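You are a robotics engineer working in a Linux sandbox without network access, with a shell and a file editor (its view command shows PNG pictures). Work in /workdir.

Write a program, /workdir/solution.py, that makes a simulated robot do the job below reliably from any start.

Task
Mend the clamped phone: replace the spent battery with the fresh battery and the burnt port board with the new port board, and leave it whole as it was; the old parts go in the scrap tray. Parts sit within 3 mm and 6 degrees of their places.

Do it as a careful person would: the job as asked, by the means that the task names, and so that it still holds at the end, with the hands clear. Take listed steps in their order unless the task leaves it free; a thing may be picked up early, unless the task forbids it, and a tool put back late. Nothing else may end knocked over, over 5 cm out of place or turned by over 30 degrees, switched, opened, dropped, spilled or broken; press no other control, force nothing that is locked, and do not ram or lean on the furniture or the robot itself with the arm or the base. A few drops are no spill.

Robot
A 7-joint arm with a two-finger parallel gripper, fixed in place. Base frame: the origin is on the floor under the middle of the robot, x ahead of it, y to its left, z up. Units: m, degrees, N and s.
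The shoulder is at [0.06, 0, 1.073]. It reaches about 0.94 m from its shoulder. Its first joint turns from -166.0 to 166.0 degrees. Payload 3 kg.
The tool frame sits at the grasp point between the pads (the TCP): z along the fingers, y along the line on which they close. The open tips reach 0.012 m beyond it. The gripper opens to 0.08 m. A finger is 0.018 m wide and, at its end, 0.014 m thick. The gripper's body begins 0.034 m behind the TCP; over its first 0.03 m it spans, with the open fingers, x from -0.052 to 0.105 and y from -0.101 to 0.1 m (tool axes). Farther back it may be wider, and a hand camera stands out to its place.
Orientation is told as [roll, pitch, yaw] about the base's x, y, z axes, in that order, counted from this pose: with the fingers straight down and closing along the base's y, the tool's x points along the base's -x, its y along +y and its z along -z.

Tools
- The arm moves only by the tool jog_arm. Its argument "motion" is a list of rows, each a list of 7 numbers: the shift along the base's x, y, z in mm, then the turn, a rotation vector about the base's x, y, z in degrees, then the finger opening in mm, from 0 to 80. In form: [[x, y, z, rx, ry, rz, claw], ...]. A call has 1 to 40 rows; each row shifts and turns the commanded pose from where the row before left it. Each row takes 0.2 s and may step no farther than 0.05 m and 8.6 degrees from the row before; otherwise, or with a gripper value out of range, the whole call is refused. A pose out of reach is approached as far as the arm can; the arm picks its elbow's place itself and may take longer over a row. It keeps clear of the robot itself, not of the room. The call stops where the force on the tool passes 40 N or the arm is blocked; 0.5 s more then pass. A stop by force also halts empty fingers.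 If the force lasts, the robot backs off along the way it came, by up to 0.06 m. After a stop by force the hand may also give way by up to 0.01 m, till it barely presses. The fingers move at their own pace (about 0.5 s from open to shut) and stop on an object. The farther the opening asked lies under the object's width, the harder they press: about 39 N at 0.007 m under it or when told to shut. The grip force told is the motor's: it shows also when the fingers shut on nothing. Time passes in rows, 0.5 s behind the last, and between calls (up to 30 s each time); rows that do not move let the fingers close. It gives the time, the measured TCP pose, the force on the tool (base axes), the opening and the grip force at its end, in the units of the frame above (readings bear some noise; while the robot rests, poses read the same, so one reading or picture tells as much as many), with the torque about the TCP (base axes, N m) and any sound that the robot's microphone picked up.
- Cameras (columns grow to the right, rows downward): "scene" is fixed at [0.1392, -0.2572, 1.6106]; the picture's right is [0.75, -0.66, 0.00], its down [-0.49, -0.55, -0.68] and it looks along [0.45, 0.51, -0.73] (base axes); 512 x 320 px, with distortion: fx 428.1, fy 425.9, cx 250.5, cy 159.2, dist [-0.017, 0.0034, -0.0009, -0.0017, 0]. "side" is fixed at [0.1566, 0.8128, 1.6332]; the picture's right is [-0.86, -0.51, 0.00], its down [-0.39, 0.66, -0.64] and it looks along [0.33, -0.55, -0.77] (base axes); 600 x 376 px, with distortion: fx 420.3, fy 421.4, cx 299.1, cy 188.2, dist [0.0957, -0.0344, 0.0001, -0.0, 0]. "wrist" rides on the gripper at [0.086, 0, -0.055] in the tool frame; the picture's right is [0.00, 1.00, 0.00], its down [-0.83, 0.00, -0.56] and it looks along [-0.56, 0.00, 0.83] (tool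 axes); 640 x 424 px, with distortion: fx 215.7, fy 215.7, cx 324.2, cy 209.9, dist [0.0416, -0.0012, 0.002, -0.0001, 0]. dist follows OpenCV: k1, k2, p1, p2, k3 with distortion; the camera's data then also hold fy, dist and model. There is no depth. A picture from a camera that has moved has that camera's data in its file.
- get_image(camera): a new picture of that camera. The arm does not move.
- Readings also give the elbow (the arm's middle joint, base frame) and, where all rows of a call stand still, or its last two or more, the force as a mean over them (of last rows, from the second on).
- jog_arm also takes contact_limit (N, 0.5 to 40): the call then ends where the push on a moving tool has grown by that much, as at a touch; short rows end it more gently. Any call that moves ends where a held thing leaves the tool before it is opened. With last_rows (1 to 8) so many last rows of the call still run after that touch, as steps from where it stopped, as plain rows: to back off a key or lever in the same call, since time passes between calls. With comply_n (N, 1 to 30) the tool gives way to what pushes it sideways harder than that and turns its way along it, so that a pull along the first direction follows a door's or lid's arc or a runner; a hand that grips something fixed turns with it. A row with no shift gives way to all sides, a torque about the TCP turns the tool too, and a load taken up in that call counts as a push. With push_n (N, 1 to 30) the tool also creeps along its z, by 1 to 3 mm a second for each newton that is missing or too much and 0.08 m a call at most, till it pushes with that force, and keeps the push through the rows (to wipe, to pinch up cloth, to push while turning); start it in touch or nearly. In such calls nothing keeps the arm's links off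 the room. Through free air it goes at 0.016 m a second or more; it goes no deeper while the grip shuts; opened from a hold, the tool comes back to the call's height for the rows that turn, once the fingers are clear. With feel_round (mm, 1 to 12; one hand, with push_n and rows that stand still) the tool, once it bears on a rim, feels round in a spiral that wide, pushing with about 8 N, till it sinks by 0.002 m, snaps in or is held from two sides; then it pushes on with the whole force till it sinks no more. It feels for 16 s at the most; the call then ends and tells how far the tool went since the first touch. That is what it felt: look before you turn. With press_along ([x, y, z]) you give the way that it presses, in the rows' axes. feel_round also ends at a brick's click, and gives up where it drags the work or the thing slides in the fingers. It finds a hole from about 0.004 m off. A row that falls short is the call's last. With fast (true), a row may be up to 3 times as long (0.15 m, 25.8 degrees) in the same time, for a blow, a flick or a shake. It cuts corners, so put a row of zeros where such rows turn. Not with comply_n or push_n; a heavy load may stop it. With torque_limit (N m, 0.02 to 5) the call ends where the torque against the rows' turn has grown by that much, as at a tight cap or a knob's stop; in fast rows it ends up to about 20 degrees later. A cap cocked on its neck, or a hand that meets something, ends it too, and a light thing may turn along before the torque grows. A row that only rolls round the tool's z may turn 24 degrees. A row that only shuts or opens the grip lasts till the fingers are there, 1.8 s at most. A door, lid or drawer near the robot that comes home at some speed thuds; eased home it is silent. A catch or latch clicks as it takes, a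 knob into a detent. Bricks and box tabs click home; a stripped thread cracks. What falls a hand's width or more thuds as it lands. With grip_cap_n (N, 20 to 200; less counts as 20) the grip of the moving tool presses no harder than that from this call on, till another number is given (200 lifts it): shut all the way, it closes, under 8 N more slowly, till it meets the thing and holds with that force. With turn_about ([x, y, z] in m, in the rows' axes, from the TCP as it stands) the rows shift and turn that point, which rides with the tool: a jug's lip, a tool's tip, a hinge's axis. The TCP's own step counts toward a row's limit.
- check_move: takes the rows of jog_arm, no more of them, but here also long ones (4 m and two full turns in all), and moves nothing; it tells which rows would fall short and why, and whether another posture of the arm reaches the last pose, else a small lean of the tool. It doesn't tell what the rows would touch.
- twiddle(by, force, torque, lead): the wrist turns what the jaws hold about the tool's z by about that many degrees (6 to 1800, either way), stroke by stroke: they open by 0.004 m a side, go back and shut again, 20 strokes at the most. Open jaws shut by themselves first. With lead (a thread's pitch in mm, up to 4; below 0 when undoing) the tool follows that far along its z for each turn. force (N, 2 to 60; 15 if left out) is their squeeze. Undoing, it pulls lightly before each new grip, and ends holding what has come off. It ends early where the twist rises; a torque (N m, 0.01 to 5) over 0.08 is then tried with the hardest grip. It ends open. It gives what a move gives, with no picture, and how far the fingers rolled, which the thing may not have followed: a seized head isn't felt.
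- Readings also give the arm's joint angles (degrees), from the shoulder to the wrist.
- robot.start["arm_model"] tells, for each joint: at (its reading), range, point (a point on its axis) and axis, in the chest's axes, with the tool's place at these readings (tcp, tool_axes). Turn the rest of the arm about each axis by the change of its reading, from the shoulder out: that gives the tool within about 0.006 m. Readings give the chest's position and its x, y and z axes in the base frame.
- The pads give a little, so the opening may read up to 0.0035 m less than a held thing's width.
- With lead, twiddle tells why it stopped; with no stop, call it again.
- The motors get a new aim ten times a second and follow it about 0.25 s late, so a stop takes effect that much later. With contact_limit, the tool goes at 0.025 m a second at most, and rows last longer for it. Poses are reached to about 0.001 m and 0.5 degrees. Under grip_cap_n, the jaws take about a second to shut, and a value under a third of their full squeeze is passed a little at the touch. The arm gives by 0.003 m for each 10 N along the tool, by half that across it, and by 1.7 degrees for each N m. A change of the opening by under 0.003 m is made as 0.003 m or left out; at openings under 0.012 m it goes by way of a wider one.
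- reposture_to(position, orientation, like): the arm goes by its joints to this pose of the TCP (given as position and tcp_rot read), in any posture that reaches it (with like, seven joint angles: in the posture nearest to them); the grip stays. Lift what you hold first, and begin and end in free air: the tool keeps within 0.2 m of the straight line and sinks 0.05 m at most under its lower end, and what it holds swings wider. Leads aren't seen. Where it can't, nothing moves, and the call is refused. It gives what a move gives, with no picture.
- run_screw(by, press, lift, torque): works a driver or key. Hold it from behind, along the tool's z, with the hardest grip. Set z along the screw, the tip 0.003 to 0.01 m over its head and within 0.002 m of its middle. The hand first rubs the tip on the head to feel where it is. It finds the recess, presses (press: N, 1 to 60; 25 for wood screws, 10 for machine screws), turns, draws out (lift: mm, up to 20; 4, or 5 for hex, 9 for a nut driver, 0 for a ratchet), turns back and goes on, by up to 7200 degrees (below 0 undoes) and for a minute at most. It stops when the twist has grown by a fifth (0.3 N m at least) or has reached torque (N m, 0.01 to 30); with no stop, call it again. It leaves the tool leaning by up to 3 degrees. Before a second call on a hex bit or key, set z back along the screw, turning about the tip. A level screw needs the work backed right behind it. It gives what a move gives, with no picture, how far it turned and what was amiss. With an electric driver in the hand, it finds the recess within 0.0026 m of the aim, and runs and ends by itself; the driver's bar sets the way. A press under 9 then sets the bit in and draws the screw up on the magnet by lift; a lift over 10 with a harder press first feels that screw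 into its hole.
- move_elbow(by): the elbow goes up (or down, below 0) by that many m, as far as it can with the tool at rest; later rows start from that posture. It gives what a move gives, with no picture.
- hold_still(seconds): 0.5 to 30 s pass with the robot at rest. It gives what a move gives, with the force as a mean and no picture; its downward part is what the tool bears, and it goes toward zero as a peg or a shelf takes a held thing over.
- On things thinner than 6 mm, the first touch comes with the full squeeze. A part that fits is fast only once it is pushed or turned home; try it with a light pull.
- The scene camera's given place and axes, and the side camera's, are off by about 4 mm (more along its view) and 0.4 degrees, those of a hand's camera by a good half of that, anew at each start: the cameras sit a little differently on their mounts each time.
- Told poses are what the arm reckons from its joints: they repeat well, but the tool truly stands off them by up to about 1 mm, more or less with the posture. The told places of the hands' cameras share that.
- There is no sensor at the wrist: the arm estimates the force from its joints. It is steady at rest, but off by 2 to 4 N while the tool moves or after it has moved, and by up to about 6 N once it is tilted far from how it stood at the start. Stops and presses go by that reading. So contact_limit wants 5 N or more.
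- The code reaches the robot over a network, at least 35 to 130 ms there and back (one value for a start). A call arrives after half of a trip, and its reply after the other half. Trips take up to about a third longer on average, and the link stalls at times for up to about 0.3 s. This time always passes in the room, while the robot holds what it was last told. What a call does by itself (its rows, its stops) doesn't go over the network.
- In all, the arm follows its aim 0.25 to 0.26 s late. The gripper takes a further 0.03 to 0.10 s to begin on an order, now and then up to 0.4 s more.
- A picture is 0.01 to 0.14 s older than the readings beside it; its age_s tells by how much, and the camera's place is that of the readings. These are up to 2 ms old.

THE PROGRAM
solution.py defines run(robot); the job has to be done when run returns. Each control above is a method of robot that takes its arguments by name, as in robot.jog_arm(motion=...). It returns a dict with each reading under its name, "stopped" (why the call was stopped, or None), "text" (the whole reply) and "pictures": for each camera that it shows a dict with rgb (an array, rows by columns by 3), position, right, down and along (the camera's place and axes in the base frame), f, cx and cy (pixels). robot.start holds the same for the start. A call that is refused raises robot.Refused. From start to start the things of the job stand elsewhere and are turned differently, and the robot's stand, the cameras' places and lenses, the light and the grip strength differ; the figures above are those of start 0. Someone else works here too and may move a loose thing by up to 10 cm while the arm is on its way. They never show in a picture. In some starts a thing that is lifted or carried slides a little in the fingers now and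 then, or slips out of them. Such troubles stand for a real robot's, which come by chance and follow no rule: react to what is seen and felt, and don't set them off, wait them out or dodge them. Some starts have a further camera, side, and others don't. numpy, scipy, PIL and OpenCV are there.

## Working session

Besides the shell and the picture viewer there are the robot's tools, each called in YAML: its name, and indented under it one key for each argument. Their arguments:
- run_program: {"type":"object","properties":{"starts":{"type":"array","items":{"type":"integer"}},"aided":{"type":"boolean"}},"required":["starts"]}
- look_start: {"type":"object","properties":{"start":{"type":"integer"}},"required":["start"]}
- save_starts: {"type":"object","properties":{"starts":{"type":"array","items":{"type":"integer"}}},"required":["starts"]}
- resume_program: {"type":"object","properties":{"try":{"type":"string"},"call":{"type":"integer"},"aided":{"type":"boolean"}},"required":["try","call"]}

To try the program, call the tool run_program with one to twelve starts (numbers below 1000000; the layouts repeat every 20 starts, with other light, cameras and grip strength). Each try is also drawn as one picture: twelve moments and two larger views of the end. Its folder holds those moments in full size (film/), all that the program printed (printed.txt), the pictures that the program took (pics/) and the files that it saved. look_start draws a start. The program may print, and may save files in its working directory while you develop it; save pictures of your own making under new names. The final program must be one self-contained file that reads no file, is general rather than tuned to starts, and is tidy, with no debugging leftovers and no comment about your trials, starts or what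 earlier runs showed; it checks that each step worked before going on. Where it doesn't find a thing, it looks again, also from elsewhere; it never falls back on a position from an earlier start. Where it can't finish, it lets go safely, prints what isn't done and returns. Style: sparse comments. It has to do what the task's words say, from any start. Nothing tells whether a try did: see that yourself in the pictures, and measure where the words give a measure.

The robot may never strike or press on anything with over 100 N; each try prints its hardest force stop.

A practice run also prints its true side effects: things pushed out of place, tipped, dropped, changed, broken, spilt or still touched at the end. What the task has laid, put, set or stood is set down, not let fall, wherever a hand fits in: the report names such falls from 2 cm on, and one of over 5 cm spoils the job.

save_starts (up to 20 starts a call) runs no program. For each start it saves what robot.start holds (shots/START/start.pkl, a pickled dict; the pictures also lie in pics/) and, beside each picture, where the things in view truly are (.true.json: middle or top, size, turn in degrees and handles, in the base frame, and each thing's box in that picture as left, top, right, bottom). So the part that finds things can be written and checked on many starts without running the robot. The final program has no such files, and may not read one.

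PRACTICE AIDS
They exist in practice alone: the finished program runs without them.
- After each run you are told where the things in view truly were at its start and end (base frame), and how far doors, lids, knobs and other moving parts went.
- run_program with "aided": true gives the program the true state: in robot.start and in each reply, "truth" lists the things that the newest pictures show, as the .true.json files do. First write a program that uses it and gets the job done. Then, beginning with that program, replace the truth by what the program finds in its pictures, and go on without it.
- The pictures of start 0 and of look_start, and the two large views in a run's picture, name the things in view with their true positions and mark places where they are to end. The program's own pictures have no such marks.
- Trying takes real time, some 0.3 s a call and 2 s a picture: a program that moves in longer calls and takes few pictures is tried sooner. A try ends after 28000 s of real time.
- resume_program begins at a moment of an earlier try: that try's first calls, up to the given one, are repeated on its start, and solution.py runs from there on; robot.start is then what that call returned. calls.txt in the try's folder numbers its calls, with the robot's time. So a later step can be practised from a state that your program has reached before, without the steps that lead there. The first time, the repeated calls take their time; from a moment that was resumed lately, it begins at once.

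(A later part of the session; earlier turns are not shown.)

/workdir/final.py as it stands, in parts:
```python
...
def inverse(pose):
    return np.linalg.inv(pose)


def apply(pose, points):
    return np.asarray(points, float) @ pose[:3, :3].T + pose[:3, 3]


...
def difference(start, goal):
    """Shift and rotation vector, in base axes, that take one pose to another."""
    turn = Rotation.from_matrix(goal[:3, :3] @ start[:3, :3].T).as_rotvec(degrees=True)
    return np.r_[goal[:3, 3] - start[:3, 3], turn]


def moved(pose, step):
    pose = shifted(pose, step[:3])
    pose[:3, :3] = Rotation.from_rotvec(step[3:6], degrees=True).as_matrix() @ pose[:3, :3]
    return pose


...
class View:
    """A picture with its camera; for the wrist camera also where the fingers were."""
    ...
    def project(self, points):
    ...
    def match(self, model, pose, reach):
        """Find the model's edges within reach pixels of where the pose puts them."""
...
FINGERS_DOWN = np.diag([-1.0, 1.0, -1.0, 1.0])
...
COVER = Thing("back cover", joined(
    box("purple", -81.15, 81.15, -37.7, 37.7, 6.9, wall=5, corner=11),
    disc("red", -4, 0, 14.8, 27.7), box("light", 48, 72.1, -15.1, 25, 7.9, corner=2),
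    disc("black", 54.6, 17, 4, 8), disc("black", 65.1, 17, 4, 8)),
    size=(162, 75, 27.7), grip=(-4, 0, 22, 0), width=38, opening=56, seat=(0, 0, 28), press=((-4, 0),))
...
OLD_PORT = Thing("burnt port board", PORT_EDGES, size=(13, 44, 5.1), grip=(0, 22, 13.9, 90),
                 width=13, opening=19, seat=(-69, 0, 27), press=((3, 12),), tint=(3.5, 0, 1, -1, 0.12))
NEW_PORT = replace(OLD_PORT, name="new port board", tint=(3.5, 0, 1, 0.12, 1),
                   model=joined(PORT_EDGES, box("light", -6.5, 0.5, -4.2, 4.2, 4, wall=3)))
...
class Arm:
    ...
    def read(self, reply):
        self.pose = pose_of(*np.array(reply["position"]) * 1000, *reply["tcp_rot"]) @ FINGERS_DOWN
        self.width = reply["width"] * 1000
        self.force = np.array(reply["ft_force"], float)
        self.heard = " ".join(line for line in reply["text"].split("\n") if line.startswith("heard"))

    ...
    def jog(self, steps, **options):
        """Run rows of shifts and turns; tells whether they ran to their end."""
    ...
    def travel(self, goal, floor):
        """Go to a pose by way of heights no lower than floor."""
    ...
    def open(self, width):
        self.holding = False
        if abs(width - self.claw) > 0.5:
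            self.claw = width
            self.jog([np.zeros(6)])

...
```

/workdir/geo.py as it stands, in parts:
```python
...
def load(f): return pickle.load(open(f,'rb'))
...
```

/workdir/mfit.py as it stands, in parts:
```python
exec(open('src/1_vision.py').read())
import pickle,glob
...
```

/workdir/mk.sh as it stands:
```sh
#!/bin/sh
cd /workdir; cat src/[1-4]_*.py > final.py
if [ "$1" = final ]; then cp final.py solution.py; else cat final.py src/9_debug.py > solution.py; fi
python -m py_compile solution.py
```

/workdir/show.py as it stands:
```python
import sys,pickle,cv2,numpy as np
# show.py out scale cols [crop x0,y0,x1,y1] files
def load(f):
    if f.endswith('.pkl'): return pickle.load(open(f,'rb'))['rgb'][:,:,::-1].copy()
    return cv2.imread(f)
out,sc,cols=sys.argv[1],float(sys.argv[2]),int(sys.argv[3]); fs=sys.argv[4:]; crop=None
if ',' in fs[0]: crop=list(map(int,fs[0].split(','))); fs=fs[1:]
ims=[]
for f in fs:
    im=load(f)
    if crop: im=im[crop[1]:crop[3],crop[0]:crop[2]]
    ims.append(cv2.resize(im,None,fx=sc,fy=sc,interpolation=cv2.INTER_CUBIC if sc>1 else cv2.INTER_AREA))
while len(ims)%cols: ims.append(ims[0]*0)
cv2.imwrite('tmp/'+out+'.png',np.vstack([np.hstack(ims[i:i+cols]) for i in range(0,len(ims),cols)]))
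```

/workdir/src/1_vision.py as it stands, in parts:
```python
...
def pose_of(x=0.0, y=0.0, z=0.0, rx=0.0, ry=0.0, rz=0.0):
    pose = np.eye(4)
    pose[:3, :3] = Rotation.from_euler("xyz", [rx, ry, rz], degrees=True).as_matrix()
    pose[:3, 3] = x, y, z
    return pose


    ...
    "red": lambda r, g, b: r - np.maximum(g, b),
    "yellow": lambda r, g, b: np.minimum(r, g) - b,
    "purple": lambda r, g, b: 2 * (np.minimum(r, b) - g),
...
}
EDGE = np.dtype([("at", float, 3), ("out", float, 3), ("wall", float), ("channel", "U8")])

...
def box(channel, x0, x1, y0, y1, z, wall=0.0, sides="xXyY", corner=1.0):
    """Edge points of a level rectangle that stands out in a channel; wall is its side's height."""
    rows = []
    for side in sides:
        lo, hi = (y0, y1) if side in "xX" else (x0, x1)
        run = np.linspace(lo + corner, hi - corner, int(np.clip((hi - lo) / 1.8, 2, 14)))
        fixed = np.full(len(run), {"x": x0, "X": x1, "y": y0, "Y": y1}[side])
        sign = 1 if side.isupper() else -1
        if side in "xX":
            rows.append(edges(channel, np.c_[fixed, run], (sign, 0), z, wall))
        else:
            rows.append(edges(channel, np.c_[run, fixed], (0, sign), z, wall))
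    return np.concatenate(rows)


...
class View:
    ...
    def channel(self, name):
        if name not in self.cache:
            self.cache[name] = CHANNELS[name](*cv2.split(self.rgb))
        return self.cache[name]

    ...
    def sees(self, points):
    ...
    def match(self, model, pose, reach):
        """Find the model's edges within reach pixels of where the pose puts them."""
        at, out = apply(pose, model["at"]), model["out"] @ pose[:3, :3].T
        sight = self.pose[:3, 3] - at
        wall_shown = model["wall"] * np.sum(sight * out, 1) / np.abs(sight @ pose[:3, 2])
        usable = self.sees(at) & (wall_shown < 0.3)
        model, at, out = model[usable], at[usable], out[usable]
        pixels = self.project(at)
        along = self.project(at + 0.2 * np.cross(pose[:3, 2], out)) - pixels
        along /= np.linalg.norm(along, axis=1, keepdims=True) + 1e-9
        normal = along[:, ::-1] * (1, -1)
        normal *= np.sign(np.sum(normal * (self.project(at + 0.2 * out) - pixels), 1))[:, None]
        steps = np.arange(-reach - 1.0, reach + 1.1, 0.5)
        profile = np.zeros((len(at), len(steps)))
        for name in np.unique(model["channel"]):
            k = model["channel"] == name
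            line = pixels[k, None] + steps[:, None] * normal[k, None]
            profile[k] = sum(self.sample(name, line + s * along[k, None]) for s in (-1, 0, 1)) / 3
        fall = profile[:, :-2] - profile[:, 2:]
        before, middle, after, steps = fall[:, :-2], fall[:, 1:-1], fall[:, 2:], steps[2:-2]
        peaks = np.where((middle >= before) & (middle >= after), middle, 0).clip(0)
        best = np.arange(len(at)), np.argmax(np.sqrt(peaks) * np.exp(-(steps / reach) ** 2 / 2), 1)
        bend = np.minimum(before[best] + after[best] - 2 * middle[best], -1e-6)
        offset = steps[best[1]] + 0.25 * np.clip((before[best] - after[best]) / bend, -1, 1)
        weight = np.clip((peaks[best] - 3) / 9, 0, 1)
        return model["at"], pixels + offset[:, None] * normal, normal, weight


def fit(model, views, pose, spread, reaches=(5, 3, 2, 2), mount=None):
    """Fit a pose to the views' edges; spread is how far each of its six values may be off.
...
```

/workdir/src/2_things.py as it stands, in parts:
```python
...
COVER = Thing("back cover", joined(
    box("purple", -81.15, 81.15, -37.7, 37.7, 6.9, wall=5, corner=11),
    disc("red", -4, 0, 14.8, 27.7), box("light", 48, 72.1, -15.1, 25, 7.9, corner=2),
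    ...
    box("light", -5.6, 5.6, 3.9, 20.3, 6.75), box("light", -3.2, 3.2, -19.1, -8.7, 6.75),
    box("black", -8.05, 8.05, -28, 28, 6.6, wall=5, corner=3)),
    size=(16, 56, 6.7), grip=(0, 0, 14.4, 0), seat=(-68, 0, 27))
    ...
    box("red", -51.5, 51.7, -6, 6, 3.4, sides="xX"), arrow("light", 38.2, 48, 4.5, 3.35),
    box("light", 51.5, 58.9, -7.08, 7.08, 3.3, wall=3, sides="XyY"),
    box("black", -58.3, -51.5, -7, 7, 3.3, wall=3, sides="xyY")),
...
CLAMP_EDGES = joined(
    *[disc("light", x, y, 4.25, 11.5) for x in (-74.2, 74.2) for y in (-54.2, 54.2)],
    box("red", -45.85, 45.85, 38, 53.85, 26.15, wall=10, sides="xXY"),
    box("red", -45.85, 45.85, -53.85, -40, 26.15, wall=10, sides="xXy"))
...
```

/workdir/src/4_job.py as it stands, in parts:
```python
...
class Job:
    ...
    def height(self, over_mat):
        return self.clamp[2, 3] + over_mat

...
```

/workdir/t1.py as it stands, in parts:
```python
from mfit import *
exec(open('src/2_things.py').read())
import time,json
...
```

```bash
cd /workdir; cat > dv.py <<'E'
import pickle,glob,sys,os
exec(open('/workdir/final.py').read())
from scipy.optimize import least_squares
np.set_printoptions(suppress=True,linewidth=200,precision=2)
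def rd(r): return glob.glob(f'/workdir/runs/{int(r):03d}_*')[0]
def V(r,n):
    d=pickle.load(open(f'{rd(r)}/v{n:03d}.pkl','rb')); raw=cv2.imread(f'{rd(r)}/v{n:03d}.png')[:,:,::-1]
    v=View(dict(rgb=raw,f=1,cx=0,cy=0,right=[1,0,0],down=[0,1,0],along=[0,0,1],position=[0,0,0]))
    v.__dict__.update(d); v.raw=raw; v.n=n; v.r=r; return v
def P6(v,a):
    T=moved(np.eye(4),np.array(a,float)); return v.clamp@T
def rel(v,T): return difference(np.eye(4),inverse(v.clamp)@T)
def draw(v,items,s=4,half=(70,70),centre=None):
    c=v.project(items[0][1][:3,3]) if centre is None else np.array(centre,float)
    A=np.array([[s,0,s*(half[0]-c[0])],[0,s,s*(half[1]-c[1])]])
    im=cv2.warpAffine(v.raw[:,:,::-1].copy(),A,(int(2*s*half[0]),int(2*s*half[1])),flags=cv2.INTER_CUBIC)
    for m,P in items:
        at,px,n,w=v.match(m,P,2); q=v.project(apply(P,at)); e=np.sum((q-px)*n,1)
        for a,ww,ee in zip(q,w,e): cv2.circle(im,tuple(int(x) for x in np.rint(a*s+A[:,2])),1 if s<3 else 2,(0,255,0) if ww>0.5 and abs(ee)<0.9 else (0,0,255),-1)
    cv2.putText(im,f'{v.r}:{v.n}',(3,14),0,0.5,(0,255,255),1)
    return im
def mont(ims,cols,f='a'):
    ims=list(ims)
    while len(ims)%cols: ims.append(ims[0]*0)
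    cv2.imwrite(f'/workdir/tmp/{f}.png',np.vstack([np.hstack(ims[i:i+cols]) for i in range(0,len(ims),cols)]))
E
awk '$1>=247 && $1<=326 || $1>=788 && $1<=797' runs/018_start0/log.txt | grep -v jog | cut -c1-150
```

```text
247          fit 56 [73, 74] [-17.54 351.86  -1.31   0.09  -0.14  -0.08] 1.0
247          fit 56 [73, 74] [-17.45 351.88  -1.35   0.    -0.01  -0.11] 1.0
247   LOC scrap tray [-17.45 351.88  -1.35   0.    -0.01  -0.11]
247 OUT spent battery
252          fit 68 [75] [-68.9   -0.96  27.11   0.78   1.05   0.33] 0.77
252          fit 68 [75] [-68.91   6.18  26.    -2.73   0.1    0.15] 0.64
252          fit 68 [75] [-71.27  -0.5   26.29  -1.27   0.18  11.18] 0.41
254          fit 68 [75, 76] [-69.03  -1.41  28.85  -3.98   0.57   0.19] 0.78
254   LOC burnt port board [-69.03  -1.41  28.85  -3.98   0.57   0.19]
261          fit 68 [77] [-68.99  -0.91  28.2   -4.03   0.55  -0.31] 0.71
267          fit 68 [78] [-69.16  -0.39  27.59  -3.98   0.57   0.04] 0.66
268    shut [-69.06  21.8   40.89  -2.68   3.45  90.18] 11.9
270          fit 68 [79] [-69.2   -0.52  35.72  -1.38   0.59   0.22] 0.57
270          fit 68 [79] [-69.27  -0.57  35.85  -1.26   2.6    0.53] 0.58
270          fit 68 [79] [-69.11  -7.88  35.26  -7.4    0.9    0.59] 0.48
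270    HAND burnt port board [-69.27  -0.57  35.85  -1.26   2.6    0.53] change [ 0.03  0.26 -0.43  2.72  2.    0.68]
270   PICKED burnt port board seat [-69.16  -0.39  27.59  -3.98   0.57   0.04]
274          fit 68 [80] [-25.41 313.87  42.27  -0.6    1.04 -89.38] 0.57
274          fit 68 [80] [-25.64 313.89  42.47  -1.98   0.05 -89.03] 0.56
274          fit 68 [80] [-27.62 324.76  44.65   0.43   0.39 -89.36] 0.37
274          fit 68 [80] [-31.76 313.71  40.71  -4.17   3.24 -88.86] 0.32
274    HAND burnt port board [-25.64 313.89  42.47  -1.98   0.05 -89.03] change [ 0.21  0.32 -0.42 -1.24 -1.53  0.59]
274          fit 56 [81] [-17.33 352.3   -1.48  -0.01   0.    -0.19] 1.0
274          fit 56 [81] [-38.45 352.38  -1.48   0.    -0.01  -0.24] 0.71
274          fit 56 [81] [-17.32 352.3   -1.48  -0.01   0.    -0.18] 1.0
285          fit 68 [82] [-24.49 303.46   3.23  -3.93   3.32 -91.62] 0.71
285          fit 68 [82] [ -23.88  306.82    3.35   -0.21   -0.33 -104.42] 0.26
285          fit 68 [82] [-23.34 298.57   2.55   0.34   0.61 -69.61] 0.15
286          fit 68 [82, 83] [-24.77 303.59   4.35  -5.1    3.73 -91.79] 0.6
286   LOC burnt port board [-24.77 303.59   4.35  -5.1    3.73 -91.79]
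289          fit 56 [84] [-16.05 337.1   -1.25  -0.07  -0.07  -0.99] 1.0
289          fit 56 [84] [ -0.37 336.81  -1.22   0.03  -0.04  -0.99] 0.6
289          fit 56 [84] [-36.82 337.58  -1.39  -0.57  -0.1   -1.  ] 0.56
290          fit 56 [84, 85] [-15.92 337.36  -1.55   0.09  -0.09  -0.94] 0.99
290          fit 56 [84, 85] [-15.92 337.39  -1.52   0.    -0.01  -0.94] 0.99
290   LOC scrap tray [-15.92 337.39  -1.52   0.    -0.01  -0.94]
290 OUT burnt port board
294          fit 82 [86] [-118.74  208.13   12.69   -7.5     1.61   -3.09] 0.89
294          fit 82 [86] [-116.18  207.69   12.45   -6.74   -2.29  -13.85] 0.29
294          fit 82 [86] [-118.25  208.22   12.99   -5.85    0.53    5.77] 0.33
296          fit 82 [86, 87] [-118.79  208.47   11.27   -5.38    1.21   -3.23] 0.89
296   LOC new port board [-118.79  208.47   11.27   -5.38    1.21   -3.23]
303          fit 82 [88] [-118.91  208.49   11.8    -5.3     1.2    -3.01] 0.8
308          fit 82 [89] [-118.83  207.92   12.34   -5.38    1.22   -3.03] 0.77
310    shut [-116.87  231.19   22.99   -2.89    4.99   86.52] 12.2
312          fit 82 [90] [-118.79  208.86   20.68   -3.3     1.14   -3.81] 0.83
312    HAND new port board [-118.79  208.86   20.68   -3.3     1.14   -3.81] change [ 0.22  0.49 -0.32  2.09  0.02 -0.75]
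312   PICKED new port board seat None
315          fit 82 [91] [-68.9   -0.66  44.23  -3.2    0.82   0.09] 0.73
315          fit 82 [91] [-68.9   -0.53  44.06  -3.07   1.11   0.03] 0.73
315          fit 82 [91] [-68.89  -7.63  43.4   -7.12   0.42  -0.1 ] 0.57
315          fit 82 [91] [-68.94   4.95  44.59  -1.57   1.88   0.23] 0.51
315    HAND new port board [-68.9   -0.53  44.06  -3.07   1.11   0.03] change [-0.14  0.74 -0.65  0.96  0.29 -0.15]
317          fit 82 [92] [-69.51  -1.1   34.59  -4.68   0.68  -0.3 ] 0.63
317          fit 82 [92] [-69.42  -1.4   34.98  -5.04  -0.16  -0.67] 0.62
317          fit 82 [92] [-69.4    3.83  33.98  -4.8    1.31  -0.6 ] 0.46
317          fit 82 [92] [-70.8   -8.6   34.92  -9.2    2.     7.72] 0.39
317    HAND new port board [-69.42  -1.4   34.98  -5.04  -0.16  -0.67] change [ 0.01 -0.82  0.47 -0.97 -0.84 -0.66]
322          fit 82 [93] [-68.67  -0.2   30.66  -3.74   0.44  -0.28] 0.6
322          fit 82 [93] [-68.61  -0.76  31.38  -4.4    0.19  -0.74] 0.62
322          fit 82 [93] [-68.76  -6.2   28.69  -6.38   0.37   1.19] 0.34
322          fit 82 [93] [-68.55   5.96  30.64  -1.09  -0.94  -0.49] 0.44
322    HAND new port board [-68.61  -0.76  31.38  -4.4    0.19  -0.74] change [ 0.4  -0.69  1.03 -0.75 -0.23 -0.64]
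326    push from [-69.45  23.3   41.19  -2.47   5.64  91.96]
789          fit 170 [182] [  21.99 -294.58   -0.34    0.01   -0.02   -0.08] 0.93
791    shut [  17.48 -294.41   21.99   -0.3     0.     -0.16] 34.7
793          fit 170 [183] [  28.37 -294.47    4.72   -0.11   -0.94   -0.23] 0.78
793          fit 170 [183] [  28.45 -294.46    4.66   -0.13   -0.96   -0.23] 0.78
793          fit 170 [183] [  28.47 -294.45    4.65   -0.11   -0.95   -0.23] 0.78
793          fit 170 [183] [  28.53 -294.43    4.62   -0.12   -0.97   -0.24] 0.78
793    HAND back cover [  28.45 -294.46    4.66   -0.13   -0.96   -0.23] change [ 6.26 -0.07 -4.1  -0.14 -0.93 -0.15]
793   PICKED back cover seat [ 0.31  0.47 27.86  0.01 -0.04  0.02]
797          fit 170 [184] [-3.83  0.33 46.94  0.37  0.3   0.72] 0.9
797    HAND back cover [-3.83  0.33 46.94  0.37  0.3   0.72] change [-3.97  0.23  3.31  0.2   0.65  0.25]
```

```bash
cd /workdir; python - <<'E'
from dv import *
ims=[]
for n,th,p in [(75,OLD_PORT,[-69,0.3,27,0,0,0]),(76,OLD_PORT,[-69,0.3,27,0,0,0]),(78,OLD_PORT,[-69,0.3,27,0,0,0]),(86,NEW_PORT,[-118.8,208.3,11.6,0,0,-3]),(87,NEW_PORT,[-118.8,208.3,11.6,0,0,-3]),(89,NEW_PORT,[-118.8,208.3,11.6,0,0,-3]),(93,NEW_PORT,[-68.7,-0.2,30.7,-3.7,0.4,0])]:
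    v=V(18,n); ims.append(draw(v,[(th.model,P6(v,p))],5,(32,50)))
v=V(18,183); ims.append(draw(v,[(COVER.model,P6(v,[28.45,-294.46,4.66,-.13,-.96,-.23]))],1.25,(256,200),(320,200)))
cv2.imwrite('tmp/a.png',np.vstack([np.hstack(ims[:4]),np.hstack(ims[4:7]+[ims[7][:,160:480]])]))
E
```

```text
(no output)
```

View /workdir/tmp/a.png

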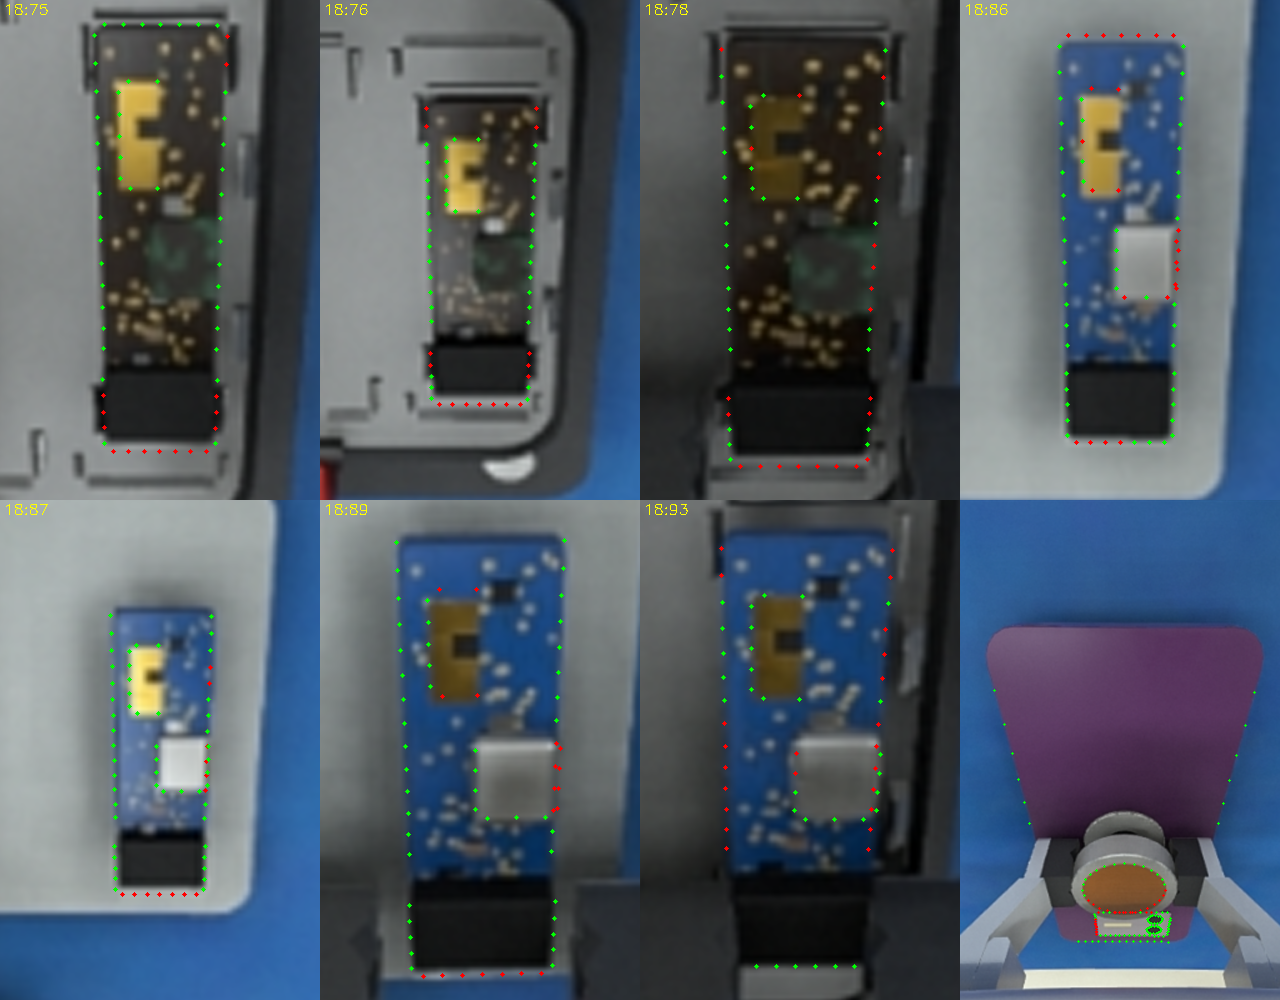

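```bash
cd /workdir; awk '$1>=786 && $1<=808' runs/018_start0/log.txt | grep -v jog | cut -c1-150; python show.py a 1 3 100,20,540,400 runs/018_start0/v{183,184,186}.png
```

```text
789          fit 170 [182] [  21.99 -294.58   -0.34    0.01   -0.02   -0.08] 0.93
791    shut [  17.48 -294.41   21.99   -0.3     0.     -0.16] 34.7
793          fit 170 [183] [  28.37 -294.47    4.72   -0.11   -0.94   -0.23] 0.78
793          fit 170 [183] [  28.45 -294.46    4.66   -0.13   -0.96   -0.23] 0.78
793          fit 170 [183] [  28.47 -294.45    4.65   -0.11   -0.95   -0.23] 0.78
793          fit 170 [183] [  28.53 -294.43    4.62   -0.12   -0.97   -0.24] 0.78
793    HAND back cover [  28.45 -294.46    4.66   -0.13   -0.96   -0.23] change [ 6.26 -0.07 -4.1  -0.14 -0.93 -0.15]
793   PICKED back cover seat [ 0.31  0.47 27.86  0.01 -0.04  0.02]
797          fit 170 [184] [-3.83  0.33 46.94  0.37  0.3   0.72] 0.9
797    HAND back cover [-3.83  0.33 46.94  0.37  0.3   0.72] change [-3.97  0.23  3.31  0.2   0.65  0.25]
802          fit 170 [185] [-1.79  0.05 35.63  0.28  0.04  0.22] 0.91
802    HAND back cover [-1.79  0.05 35.63  0.28  0.04  0.22] change [-2.26 -0.14  0.85  0.01  0.25 -0.  ]
807          fit 170 [186] [ 0.13  0.61 30.86 -0.16 -0.44 -0.34] 0.9
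807    HAND back cover [ 0.13  0.61 30.86 -0.16 -0.44 -0.34] change [-0.04  0.13  0.19 -0.14 -0.08 -0.06]
```

View /workdir/tmp/a.png

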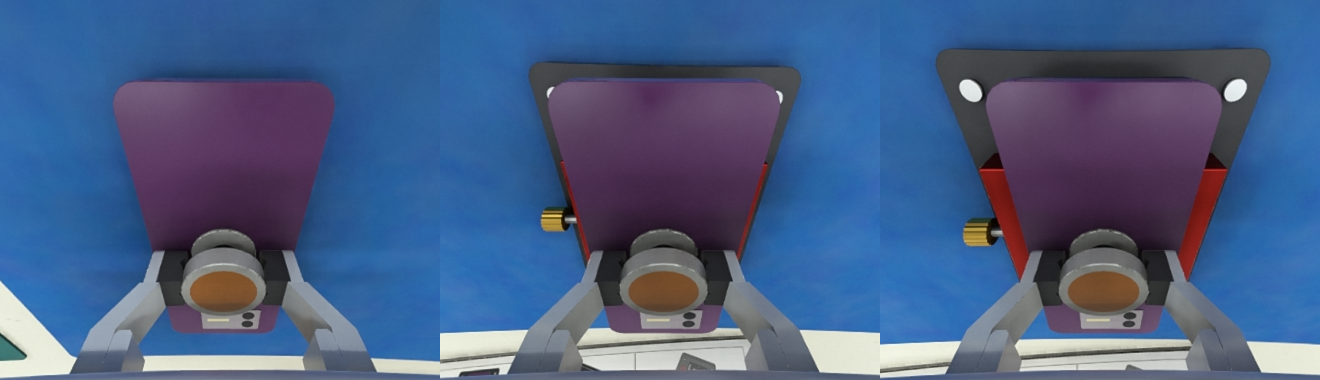

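```bash
cd /workdir; python - <<'E'
s=open('src/1_vision.py').read()
s=s.replace('''        wall_shown = model["wall"] * np.sum(sight * out, 1) / np.abs(sight @ pose[:3, 2])
        usable = self.sees(at) & (wall_shown < 0.3)
        model, at, out = model[usable], at[usable], out[usable]
''','''        slant = np.sum(sight * out, 1) / np.abs(sight @ pose[:3, 2])
        usable = self.sees(at) & ((model["wall"] >= 0) | (slant < 0.02))
        local = model["at"] - np.outer(model["wall"].clip(0) * (slant > 0), (0, 0, 1))
        model, local, out = model[usable], local[usable], out[usable]
        at = apply(pose, local)
''')
s=s.replace('return model["at"], pixels + offset','return local, pixels + offset')
s=s.replace('''    """Edge points of a level rectangle that stands out in a channel; wall is its side's height."""''','''    """Edge points of a level rectangle that stands out in a channel.

    Where its side faces the camera, the edge is taken wall mm lower, or not at all (SKIP).
    """''')
s=s.replace('''EDGE = np.dtype(''','''SKIP = -1.0
EDGE = np.dtype(''')
s=s.replace('''    "yellow":''','''    "warm": lambda r, g, b: r - b,
    "blue": lambda r, g, b: b - r,
    "yellow":''')
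open('src/1_vision.py','w').write(s)
s=open('src/2_things.py').read()
s=s.replace('wall=10','wall=SKIP').replace('wall=20','wall=SKIP').replace('6.6, wall=5','6.6, wall=SKIP').replace('3.3, wall=3','3.3, wall=SKIP').replace('6.9, wall=5','6.9, wall=4')
open('src/2_things.py','w').write(s)
E
./mk.sh; grep -n "fit 8[0-9] \|fit 68" runs/018_start0/log.txt | head -12; cat > mf2.py <<'E'
from dv import *
def anchor(v,C=None):
    C=v.clamp if C is None else C
    Q,q,_=fit(CLAMP_EDGES,[v],C,[.7,.7,.7,.05,.05,.3],(3,2,2)); v.pose=C@inverse(Q)@v.pose; return q
def build(sh): return np.concatenate([f(c,*p,**k) for f,c,p,k in sh])
def refine(sh,sets,its=4,pr=0.5,refit=None):
    # sets: list of [views, pose, spread or None]
    sh=[(f,c,list(p),k) for f,c,p,k in sh]
    for it in range(its):
        for S in sets:
            if S[2] is not None: S[1]=fit(build(sh),S[0],S[1],S[2],(3,2,2))[0]
        for s in sh:
            f,c,p,k=s; m=f(c,*p,**k); obs=[]
            for views,P,_ in sets:
              for v in views:
                at,px,n,w=v.match(m,P,3 if it<2 else 2)
                idx=[int(np.argmin(np.abs(m['at']-a)[:,:2].sum(1))) for a in at]
                if len(idx): obs.append((v,idx,px,n,w,P,at))
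            p0=np.array(p,float)
            J=np.array([(f(c,*(p0+e),**k)['at']-m['at']) if len(f(c,*(p0+e),**k))==len(m) else -(f(c,*(p0-e),**k)['at']-m['at']) for e in np.eye(len(p0))*1e-4])/1e-4
            def res(q):
                A=np.tensordot(q-p0,J,1)
                return np.concatenate([w*np.sum((v.project(apply(P,at+A[i]))-px)*n,1) for v,i,px,n,w,P,at in obs]+[(q-p0)*pr])
            r=least_squares(res,p0,loss='cauchy',f_scale=0.4); s[2][:]=list(r.x)
            if it==its-1: print('  ',f.__name__,c,r.x,k,'n',int(sum(o[4].sum() for o in obs)),'/',sum(len(o[4]) for o in obs),'mad',round(np.median(np.abs(r.fun[r.fun!=0])),2))
    return sh
if __name__=='__main__':
    import mfit
    P,M=pickle.load(open('tmp/pm.pkl','rb'))
    def old(f,w=80):
        o=mfit.lv(f,M,w); v=V(18,75); v.__dict__.update(o.__dict__); v.clamp=P; v.cache={}; v.raw=o.rgb.clip(0,255).astype('u1'); return v
    a=[V(18,n) for n in (75,76,77,78)]; b=[old(f'runs/011_start0/u{i}.pkl') for i in (1,2,3)]
    print([anchor(v) for v in a+b])
    PO=[(box,'dim',[-6.5,6.5,-16,11,1],dict(wall=1,sides='xX')),(box,'warm',[-0.7,4.2,-17,-7,1.3],dict(sides='XyY')),(box,'black',[-6.5,6.5,12,22,4.5],dict(wall=SKIP,sides='xXY'))]
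    refine(PO,[[a,a[0].clamp@pose_of(-69,0,27),None],[b,P@pose_of(-69,0,27),None]],6)
    c=[old('runs/015_start0/b2.pkl',55),old('runs/015_start0/b3.pkl',55),old('runs/015_start0/n3.pkl',12),old('runs/015_start0/f2.pkl',0)][:3]; print([anchor(v) for v in c])
    d=[V(18,n) for n in (86,87,88,89)]; e=[old(f'runs/002_start0/v{i}.pkl') for i in (4,6)]+[old('runs/015_start0/n0.pkl',19)]
    PN=[(box,'blue',[-6.5,6.5,-22,12,1],dict(wall=1,sides='xXy')),(box,'warm',[-0.7,4.2,-17,-7,1.3],dict(sides='XyY')),(box,'black',[-6.5,6.5,12,22,4.5],dict(wall=3.5)),(box,'warm',[-6.5,0.5,-4.2,4.2,4],dict(wall=3,sides='XyY')),(box,'black',[-4,-1.5,-19,-16.7,1.3],{})]
    sets=[[c,P@pose_of(-69,0,27),[.2,.2,.1,.01,.01,1]],[d,P6(d[0],[-118.8,208.3,11.6,0,0,-3]),[1,1,1,.01,.01,1]],[e,pose_of(474,408,753.7,rz=-3),[1,1,1,.01,.01,1]]]
    PN=refine(PN,sets,10)
    for S in sets:
        print(rel(S[0][0],S[1]))
        for v in S[0]: q=fit(build(PN),[v],S[1],(3,3,3,5,5,5)); print('   ',difference(S[1],q[0]),q[1])
    mont([draw(v,[(build(PN),S[1])],4,(40,50)) for S in sets for v in S[0]],5)
E
python mf2.py
```

```text
37:28          fit 82 [10] [-11.97 206.2    5.44  -0.57  -1.94 175.15] 0.42
38:28          fit 82 [10] [ -2.94 202.81   0.16   0.45   1.24 145.88] 0.33
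39:28          fit 82 [10] [   6.99  213.91    5.84    0.68   -1.78 -173.11] 0.22
40:28          fit 82 [10] [ -7.86 201.15  12.09   1.03   0.7  145.27] 0.41
41:28          fit 82 [10] [-12.82 205.9    7.99  -0.64   0.85 174.66] 0.47
42:28          fit 82 [10] [   5.15  213.33   10.36    0.5    -1.8  -172.75] 0.24
43:28          fit 82 [10] [-13.99 201.59  30.37   0.02   0.47 146.16] 0.32
44:28          fit 82 [10] [  -4.2   211.39   31.79    0.29   -0.22 -179.21] 0.18
45:28          fit 82 [10] [ -76.62  190.47   19.09    2.51    0.1  -177.27] 0.24
46:30          fit 82 [11] [ -0.15 213.18   4.29  -0.61  -0.15  -2.24] 0.46
47:30          fit 82 [11] [  1.75 214.77   1.84   0.92  -0.4   24.61] 0.24
48:30          fit 82 [11] [ -7.01 216.58   4.25  -2.31   3.42  -7.41] 0.49
[np.float64(0.9449213716075009), np.float64(0.8225131275948514), np.float64(0.6661459104514417), np.float64(0.49847374167493597), np.float64(1.0), np.float64(0.9952252047331781), np.float64(0.966056976239134)]
   box dim [ -6.73   6.41 -15.99  11.01   0.7 ] {'wall': 1, 'sides': 'xX'} n 169 / 182 mad 0.12
   box warm [ -0.7    4.25 -17.2   -6.92   1.4 ] {'sides': 'XyY'} n 56 / 61 mad 0.17
   box black [-6.87  6.58 12.   22.53  3.09] {'wall': -1.0, 'sides': 'xXY'} n 96 / 98 mad 0.37
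[np.float64(0.9821930900032139), np.float64(0.9816258948526265), np.float64(0.663320336890267)]
   box blue [ -6.48   6.42 -21.92  12.     1.34] {'wall': 1, 'sides': 'xXy'} n 314 / 350 mad 0.22
   box warm [ -0.7    4.19 -16.97  -6.91   1.51] {'sides': 'XyY'} n 90 / 90 mad 0.18
   box black [-6.39  6.19 12.29 20.74  5.01] {'wall': 3.5} n 178 / 188 mad 0.21
   box warm [-6.5   0.86 -4.4   4.95  3.22] {'wall': 3, 'sides': 'XyY'} n 104 / 130 mad 0.42
   box black [ -2.79  -0.81 -18.72 -16.59   1.64] {} n 79 / 80 mad 0.17
[-69.12  -0.12  26.95  -0.     0.    -0.08]
    [-0.04 -0.02  0.02 -0.17  1.29  0.01] 0.8535028145983329
    [-0.05 -0.01 -0.07 -0.59  2.39 -0.23] 0.8522150588191414
    [ 0.13 -0.14  0.37 -0.86  0.21 -0.21] 0.8742808486983092
[-118.75  208.91   11.72   -0.      0.     -3.23]
    [ 0.08 -0.19  0.76 -1.2   1.7  -0.01] 0.8987247841030944
    [-0.21 -1.08  0.96 -1.58 -0.44  0.02] 0.8993709838468266
    [-0.06  0.06 -0.09 -0.01  0.46  0.06] 0.8846062840979084
    [ 0.03  0.11  0.07 -0.51  0.27  0.01] 0.8818405276030497
[-120.51  207.92   11.46    0.     -0.03   -2.99]
    [-0.48  0.14  1.33  1.37  0.32  0.34] 0.9122627333098766
    [-0.1  -0.2  -0.2  -0.32 -0.61  0.02] 0.8444339677399283
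    [ 0.21 -0.07  0.1   0.05 -0.   -0.23] 0.8954486984053469
```

View /workdir/tmp/a.png

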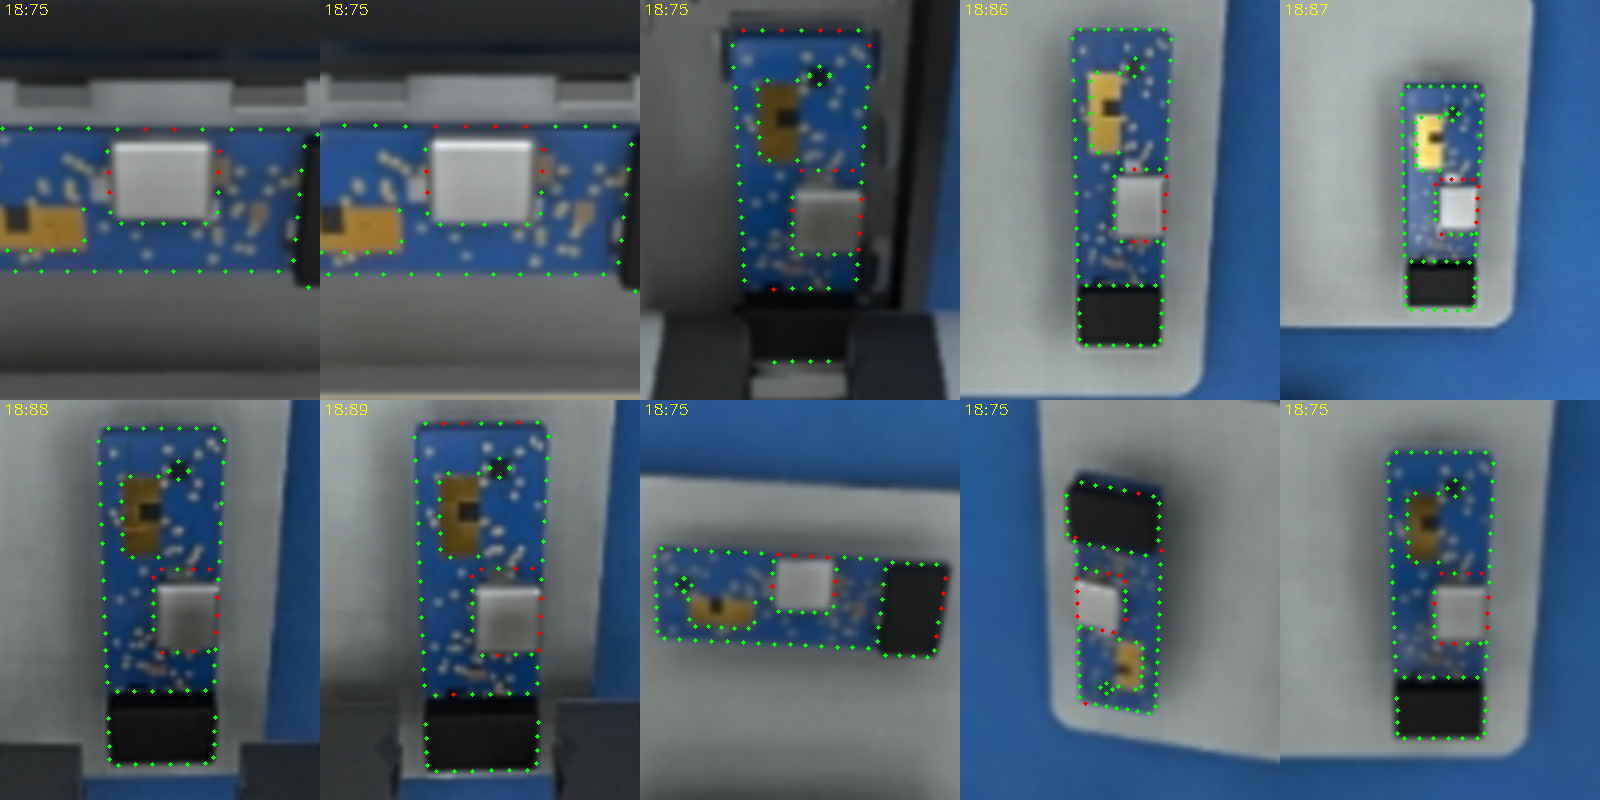

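```bash
cd /workdir; cat > tmp/exp.py <<'E'

np.set_printoptions(suppress=True, linewidth=250, precision=1)
def run(robot):
    arm=Arm(robot)
    base=pose_of(620,200,840)@FINGERS_DOWN
    arm.travel(base,base[2,3]); arm.read(robot.hold_still(seconds=2))
    for ax in (1,0,2):
      for opt in ({},dict(contact_limit=10))[:2 if ax==1 else 1]:
        p0=arm.pose; c=0; out=[]
        for s in [0.25]*16+[-0.25]*24+[0.25]*8:
            st=np.zeros(6); st[ax]=s; c+=s; arm.jog([st],**opt); out.append([c,*difference(p0,arm.pose)[:3]])
        print('axis',ax,opt); o=np.array(out).T
        for r in o: print(' '.join(f'{x:4.1f}' for x in r))
E
cat final.py tmp/exp.py > solution.py
```

```text
(no output)
```

run_program:
  starts: [0]

```text
start 0: the program ran to its end; ended at 163 s after 194 calls; force stops 0; side effects: none; picture: runs/020_start0/film.png
truly, at the start (base frame, m): new port board middle [0.474, 0.408, 0.757], turned -93.0 degrees; fresh battery middle [0.558, 0.404, 0.757], turned -93.0 degrees; purple back cover middle [0.595, 0.2, 0.784], turned -90.0 degrees; scrap top [0.575, 0.552, 0.746], turned 0.0 degrees
truly, at the end (base frame, m): new port board middle [0.474, 0.408, 0.757], turned -93.0 degrees; fresh battery middle [0.558, 0.404, 0.757], turned -93.0 degrees; purple back cover middle [0.595, 0.2, 0.784], turned -90.0 degrees; scrap top [0.575, 0.552, 0.746], turned 0.0 degrees; spares board middle [0.531, 0.405, 0.748], turned -93.0 degrees; phone leaflet middle [0.926, 0.113, 0.873], turned -82.0 degrees; scrap tray middle [0.575, 0.552, 0.752], turned 0.0 degrees
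 0.7  0.1  0.0  0.0  0.0  0.0  0.0  0.0  0.0  0.0  0.2  0.2  0.2  0.2  0.2  0.2
-0.2 -0.2  0.9  0.3  0.3  0.3  1.7  1.6  1.7  1.6  1.7  1.6  1.7  3.2  3.2  3.2  3.2  3.2  3.2  2.1  2.5  2.5  1.8  1.9  1.9  1.2  0.6  0.7  0.6  0.7  0.6  0.7  0.0 -0.9 -0.9 -0.8 -0.9 -0.8 -0.9 -2.3 -2.2 -1.2 -1.5 -1.5 -0.9 -0.8 -0.9 -0.9
 0.2  0.2  0.2  0.4  0.3  0.3  0.4  0.4  0.4  0.4  0.4  0.4  0.4  0.3  0.3  0.3  0.3  0.3  0.3  0.4  0.3  0.3  0.4  0.2  0.2 -0.2  0.1  0.0  0.0  0.0  0.0  0.0  0.2  0.1  0.1  0.1  0.1  0.1  0.1 -0.1 -0.1  0.1  0.3  0.2  0.2  0.4  0.4  0.4
axis 0 {}
 0.2  0.5  0.8  1.0  1.2  1.5  1.8  2.0  2.2  2.5  2.8  3.0  3.2  3.5  3.8  4.0  3.8  3.5  3.2  3.0  2.8  2.5  2.2  2.0  1.8  1.5  1.2  1.0  0.8  0.5  0.2  0.0 -0.2 -0.5 -0.8 -1.0 -1.2 -1.5 -1.8 -2.0 -1.8 -1.5 -1.2 -1.0 -0.8 -0.5 -0.2  0.0
 0.0  0.5  0.6  0.6  0.6  0.6  0.6  2.1  2.2  2.2  2.2  2.2  2.2  2.2  2.7  3.5  3.4  3.5  3.0  3.0  2.3  2.3  1.6  1.5  1.5  1.5  1.5  0.8  0.8  0.8  0.1  0.0  0.0  0.0 -0.8 -0.7 -0.8 -1.2 -1.2 -1.2 -1.2 -1.2 -1.2 -1.2 -1.2 -1.2 -0.6  0.0
 0.0  0.7  0.7  0.7  0.7  0.7  0.7  0.9  1.0  1.0  1.0  1.0  1.0  1.0  0.2  1.0  1.0  1.0  0.7  0.6  1.5  1.4  0.5  0.5  0.5  0.5  0.5  1.4  1.3  1.3  0.7  0.7  0.7  0.7  1.4  1.3  1.4  1.0  1.0  1.0  1.0  1.0  1.0  1.0  1.0  1.0  0.3  1.3
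 0.0 -0.1  0.0  0.0  0.0  0.0  0.0  0.0  0.1  0.1  0.1  0.1  0.1  0.1  0.0 -0.2 -0.2 -0.1 -0.2 -0.3  0.0  0.0 -0.1 -0.1 -0.1 -0.2 -0.2 -0.1 -0.1 -0.1 -0.3 -0.4 -0.3 -0.3 -0.4 -0.4 -0.4 -0.5 -0.6 -0.6 -0.6 -0.6 -0.6 -0.6 -0.6 -0.6 -0.4 -0.4
axis 2 {}
 0.2  0.5  0.8  1.0  1.2  1.5  1.8  2.0  2.2  2.5  2.8  3.0  3.2  3.5  3.8  4.0  3.8  3.5  3.2  3.0  2.8  2.5  2.2  2.0  1.8  1.5  1.2  1.0  0.8  0.5  0.2  0.0 -0.2 -0.5 -0.8 -1.0 -1.2 -1.5 -1.8 -2.0 -1.8 -1.5 -1.2 -1.0 -0.8 -0.5 -0.2  0.0
 0.1  0.1  0.3  0.3  0.3  0.3  0.3  0.3  0.3  0.3  0.3  0.3  0.0  0.0  0.0  0.0  0.0  0.0  0.0  0.0  0.1  0.1  0.1  0.1  0.1  0.1  0.1  0.1  0.1  0.1  0.2  0.2  0.2  0.2  0.2  0.1  0.1  0.1  0.1  0.1  0.1  0.1  0.1  0.1  0.1  0.1  0.1  0.1
 0.0  0.0 -0.3 -0.3 -0.3 -0.3 -0.3 -0.1 -0.1 -0.1 -0.1 -0.1 -0.2 -0.2 -0.2 -0.2 -0.2 -0.2 -0.2 -0.2 -0.3 -0.3 -0.3 -0.3 -0.3 -0.2 -0.1 -0.2 -0.1 -0.2 -0.1 -0.1 -0.1 -0.1 -0.1 -0.3 -0.3 -0.3 -0.3 -0.3 -0.3 -0.3 -0.3 -0.3 -0.3  0.0 -0.1 -0.1
 0.0  0.0  1.1  1.0  1.0  1.0  1.0  2.0  1.9  1.9  1.9  1.9  3.2  3.1  3.1  3.1  3.1  3.1  3.1  3.1  2.0  2.0  2.0  2.0  2.0  1.0  1.0  1.0  1.0  1.0 -0.1 -0.1 -0.1 -0.1 -0.1 -1.1 -1.0 -1.1 -1.1 -1.1 -1.1 -1.1 -1.1 -1.1 -1.1  0.1  0.0  0.0
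```

```bash
cd /workdir; cat runs/020_start0/printed.txt
```

```text
axis 1 {}
 0.2  0.5  0.8  1.0  1.2  1.5  1.8  2.0  2.2  2.5  2.8  3.0  3.2  3.5  3.8  4.0  3.8  3.5  3.2  3.0  2.8  2.5  2.2  2.0  1.8  1.5  1.2  1.0  0.8  0.5  0.2  0.0 -0.2 -0.5 -0.8 -1.0 -1.2 -1.5 -1.8 -2.0 -1.8 -1.5 -1.2 -1.0 -0.8 -0.5 -0.2  0.0
 0.0  0.0  0.5  0.6  0.6 -0.1 -0.1  0.0  0.0  0.6  0.7  0.7  0.7 -0.4 -0.4 -0.4 -0.4 -0.4 -0.4 -0.4  0.5  0.5  0.5  0.0 -0.1 -0.1 -0.1  0.5  0.5  0.1  0.0  0.0  0.1  0.2  0.1  0.1  0.1  0.1  0.1  0.1  0.1  0.1  0.1  0.1  0.1  0.1  0.1  0.1
 0.0  0.0  0.8  0.7  0.8  1.5  1.4  1.4  1.4  2.3  2.3  2.3  2.3  3.0  3.0  3.0  3.0  3.0  3.0  3.0  2.1  2.1  2.1  1.5  1.5  1.5  1.5  0.8  0.9  0.3  0.5  0.5  0.5 -0.9 -0.8 -0.8 -0.8 -0.8 -0.8 -0.8 -0.8 -0.8 -0.9 -0.8 -0.9 -0.8 -0.9  0.1
-0.1  0.0 -0.1  0.0  0.0  0.3  0.3  0.3  0.3  0.2  0.3  0.3  0.3  0.1  0.1  0.1  0.1  0.1  0.1  0.1  0.3  0.3  0.3  0.3  0.2  0.2  0.2  0.0  0.0  0.1 -0.2 -0.1 -0.1  0.2  0.2  0.2  0.2  0.2  0.2  0.2  0.2  0.2  0.2  0.2  0.2  0.2  0.2  0.0
axis 1 {'contact_limit': 10}
 0.2  0.5  0.8  1.0  1.2  1.5  1.8  2.0  2.2  2.5  2.8  3.0  3.2  3.5  3.8  4.0  3.8  3.5  3.2  3.0  2.8  2.5  2.2  2.0  1.8  1.5  1.2  1.0  0.8  0.5  0.2  0.0 -0.2 -0.5 -0.8 -1.0 -1.2 -1.5 -1.8 -2.0 -1.8 -1.5 -1.2 -1.0 -0.8 -0.5 -0.2  0.0
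 0.1  0.1  0.1  0.3  0.3  0.3  0.2  0.3  0.3  0.3  0.3  0.3  0.3 -0.1  0.0  0.0  0.0  0.0  0.0  0.1  0.0  0.0  0.0 -0.1 -0.1  0.6 -0.1 -0.2 -0.2 -0.2 -0.2 -0.2  0.7  0.1  0.0  0.0  0.0  0.0  0.0  0.0  0.0  0.0  0.2  0.2  0.2  0.2  0.2  0.2
-0.2 -0.2  0.9  0.3  0.3  0.3  1.7  1.6  1.7  1.6  1.7  1.6  1.7  3.2  3.2  3.2  3.2  3.2  3.2  2.1  2.5  2.5  1.8  1.9  1.9  1.2  0.6  0.7  0.6  0.7  0.6  0.7  0.0 -0.9 -0.9 -0.8 -0.9 -0.8 -0.9 -2.3 -2.2 -1.2 -1.5 -1.5 -0.9 -0.8 -0.9 -0.9
 0.2  0.2  0.2  0.4  0.3  0.3  0.4  0.4  0.4  0.4  0.4  0.4  0.4  0.3  0.3  0.3  0.3  0.3  0.3  0.4  0.3  0.3  0.4  0.2  0.2 -0.2  0.1  0.0  0.0  0.0  0.0  0.0  0.2  0.1  0.1  0.1  0.1  0.1  0.1 -0.1 -0.1  0.1  0.3  0.2  0.2  0.4  0.4  0.4
axis 0 {}
 0.2  0.5  0.8  1.0  1.2  1.5  1.8  2.0  2.2  2.5  2.8  3.0  3.2  3.5  3.8  4.0  3.8  3.5  3.2  3.0  2.8  2.5  2.2  2.0  1.8  1.5  1.2  1.0  0.8  0.5  0.2  0.0 -0.2 -0.5 -0.8 -1.0 -1.2 -1.5 -1.8 -2.0 -1.8 -1.5 -1.2 -1.0 -0.8 -0.5 -0.2  0.0
 0.0  0.5  0.6  0.6  0.6  0.6  0.6  2.1  2.2  2.2  2.2  2.2  2.2  2.2  2.7  3.5  3.4  3.5  3.0  3.0  2.3  2.3  1.6  1.5  1.5  1.5  1.5  0.8  0.8  0.8  0.1  0.0  0.0  0.0 -0.8 -0.7 -0.8 -1.2 -1.2 -1.2 -1.2 -1.2 -1.2 -1.2 -1.2 -1.2 -0.6  0.0
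 0.0  0.7  0.7  0.7  0.7  0.7  0.7  0.9  1.0  1.0  1.0  1.0  1.0  1.0  0.2  1.0  1.0  1.0  0.7  0.6  1.5  1.4  0.5  0.5  0.5  0.5  0.5  1.4  1.3  1.3  0.7  0.7  0.7  0.7  1.4  1.3  1.4  1.0  1.0  1.0  1.0  1.0  1.0  1.0  1.0  1.0  0.3  1.3
 0.0 -0.1  0.0  0.0  0.0  0.0  0.0  0.0  0.1  0.1  0.1  0.1  0.1  0.1  0.0 -0.2 -0.2 -0.1 -0.2 -0.3  0.0  0.0 -0.1 -0.1 -0.1 -0.2 -0.2 -0.1 -0.1 -0.1 -0.3 -0.4 -0.3 -0.3 -0.4 -0.4 -0.4 -0.5 -0.6 -0.6 -0.6 -0.6 -0.6 -0.6 -0.6 -0.6 -0.4 -0.4
axis 2 {}
 0.2  0.5  0.8  1.0  1.2  1.5  1.8  2.0  2.2  2.5  2.8  3.0  3.2  3.5  3.8  4.0  3.8  3.5  3.2  3.0  2.8  2.5  2.2  2.0  1.8  1.5  1.2  1.0  0.8  0.5  0.2  0.0 -0.2 -0.5 -0.8 -1.0 -1.2 -1.5 -1.8 -2.0 -1.8 -1.5 -1.2 -1.0 -0.8 -0.5 -0.2  0.0
 0.1  0.1  0.3  0.3  0.3  0.3  0.3  0.3  0.3  0.3  0.3  0.3  0.0  0.0  0.0  0.0  0.0  0.0  0.0  0.0  0.1  0.1  0.1  0.1  0.1  0.1  0.1  0.1  0.1  0.1  0.2  0.2  0.2  0.2  0.2  0.1  0.1  0.1  0.1  0.1  0.1  0.1  0.1  0.1  0.1  0.1  0.1  0.1
 0.0  0.0 -0.3 -0.3 -0.3 -0.3 -0.3 -0.1 -0.1 -0.1 -0.1 -0.1 -0.2 -0.2 -0.2 -0.2 -0.2 -0.2 -0.2 -0.2 -0.3 -0.3 -0.3 -0.3 -0.3 -0.2 -0.1 -0.2 -0.1 -0.2 -0.1 -0.1 -0.1 -0.1 -0.1 -0.3 -0.3 -0.3 -0.3 -0.3 -0.3 -0.3 -0.3 -0.3 -0.3  0.0 -0.1 -0.1
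 0.0  0.0  1.1  1.0  1.0  1.0  1.0  2.0  1.9  1.9  1.9  1.9  3.2  3.1  3.1  3.1  3.1  3.1  3.1  3.1  2.0  2.0  2.0  2.0  2.0  1.0  1.0  1.0  1.0  1.0 -0.1 -0.1 -0.1 -0.1 -0.1 -1.1 -1.0 -1.1 -1.1 -1.1 -1.1 -1.1 -1.1 -1.1 -1.1  0.1  0.0  0.0
```

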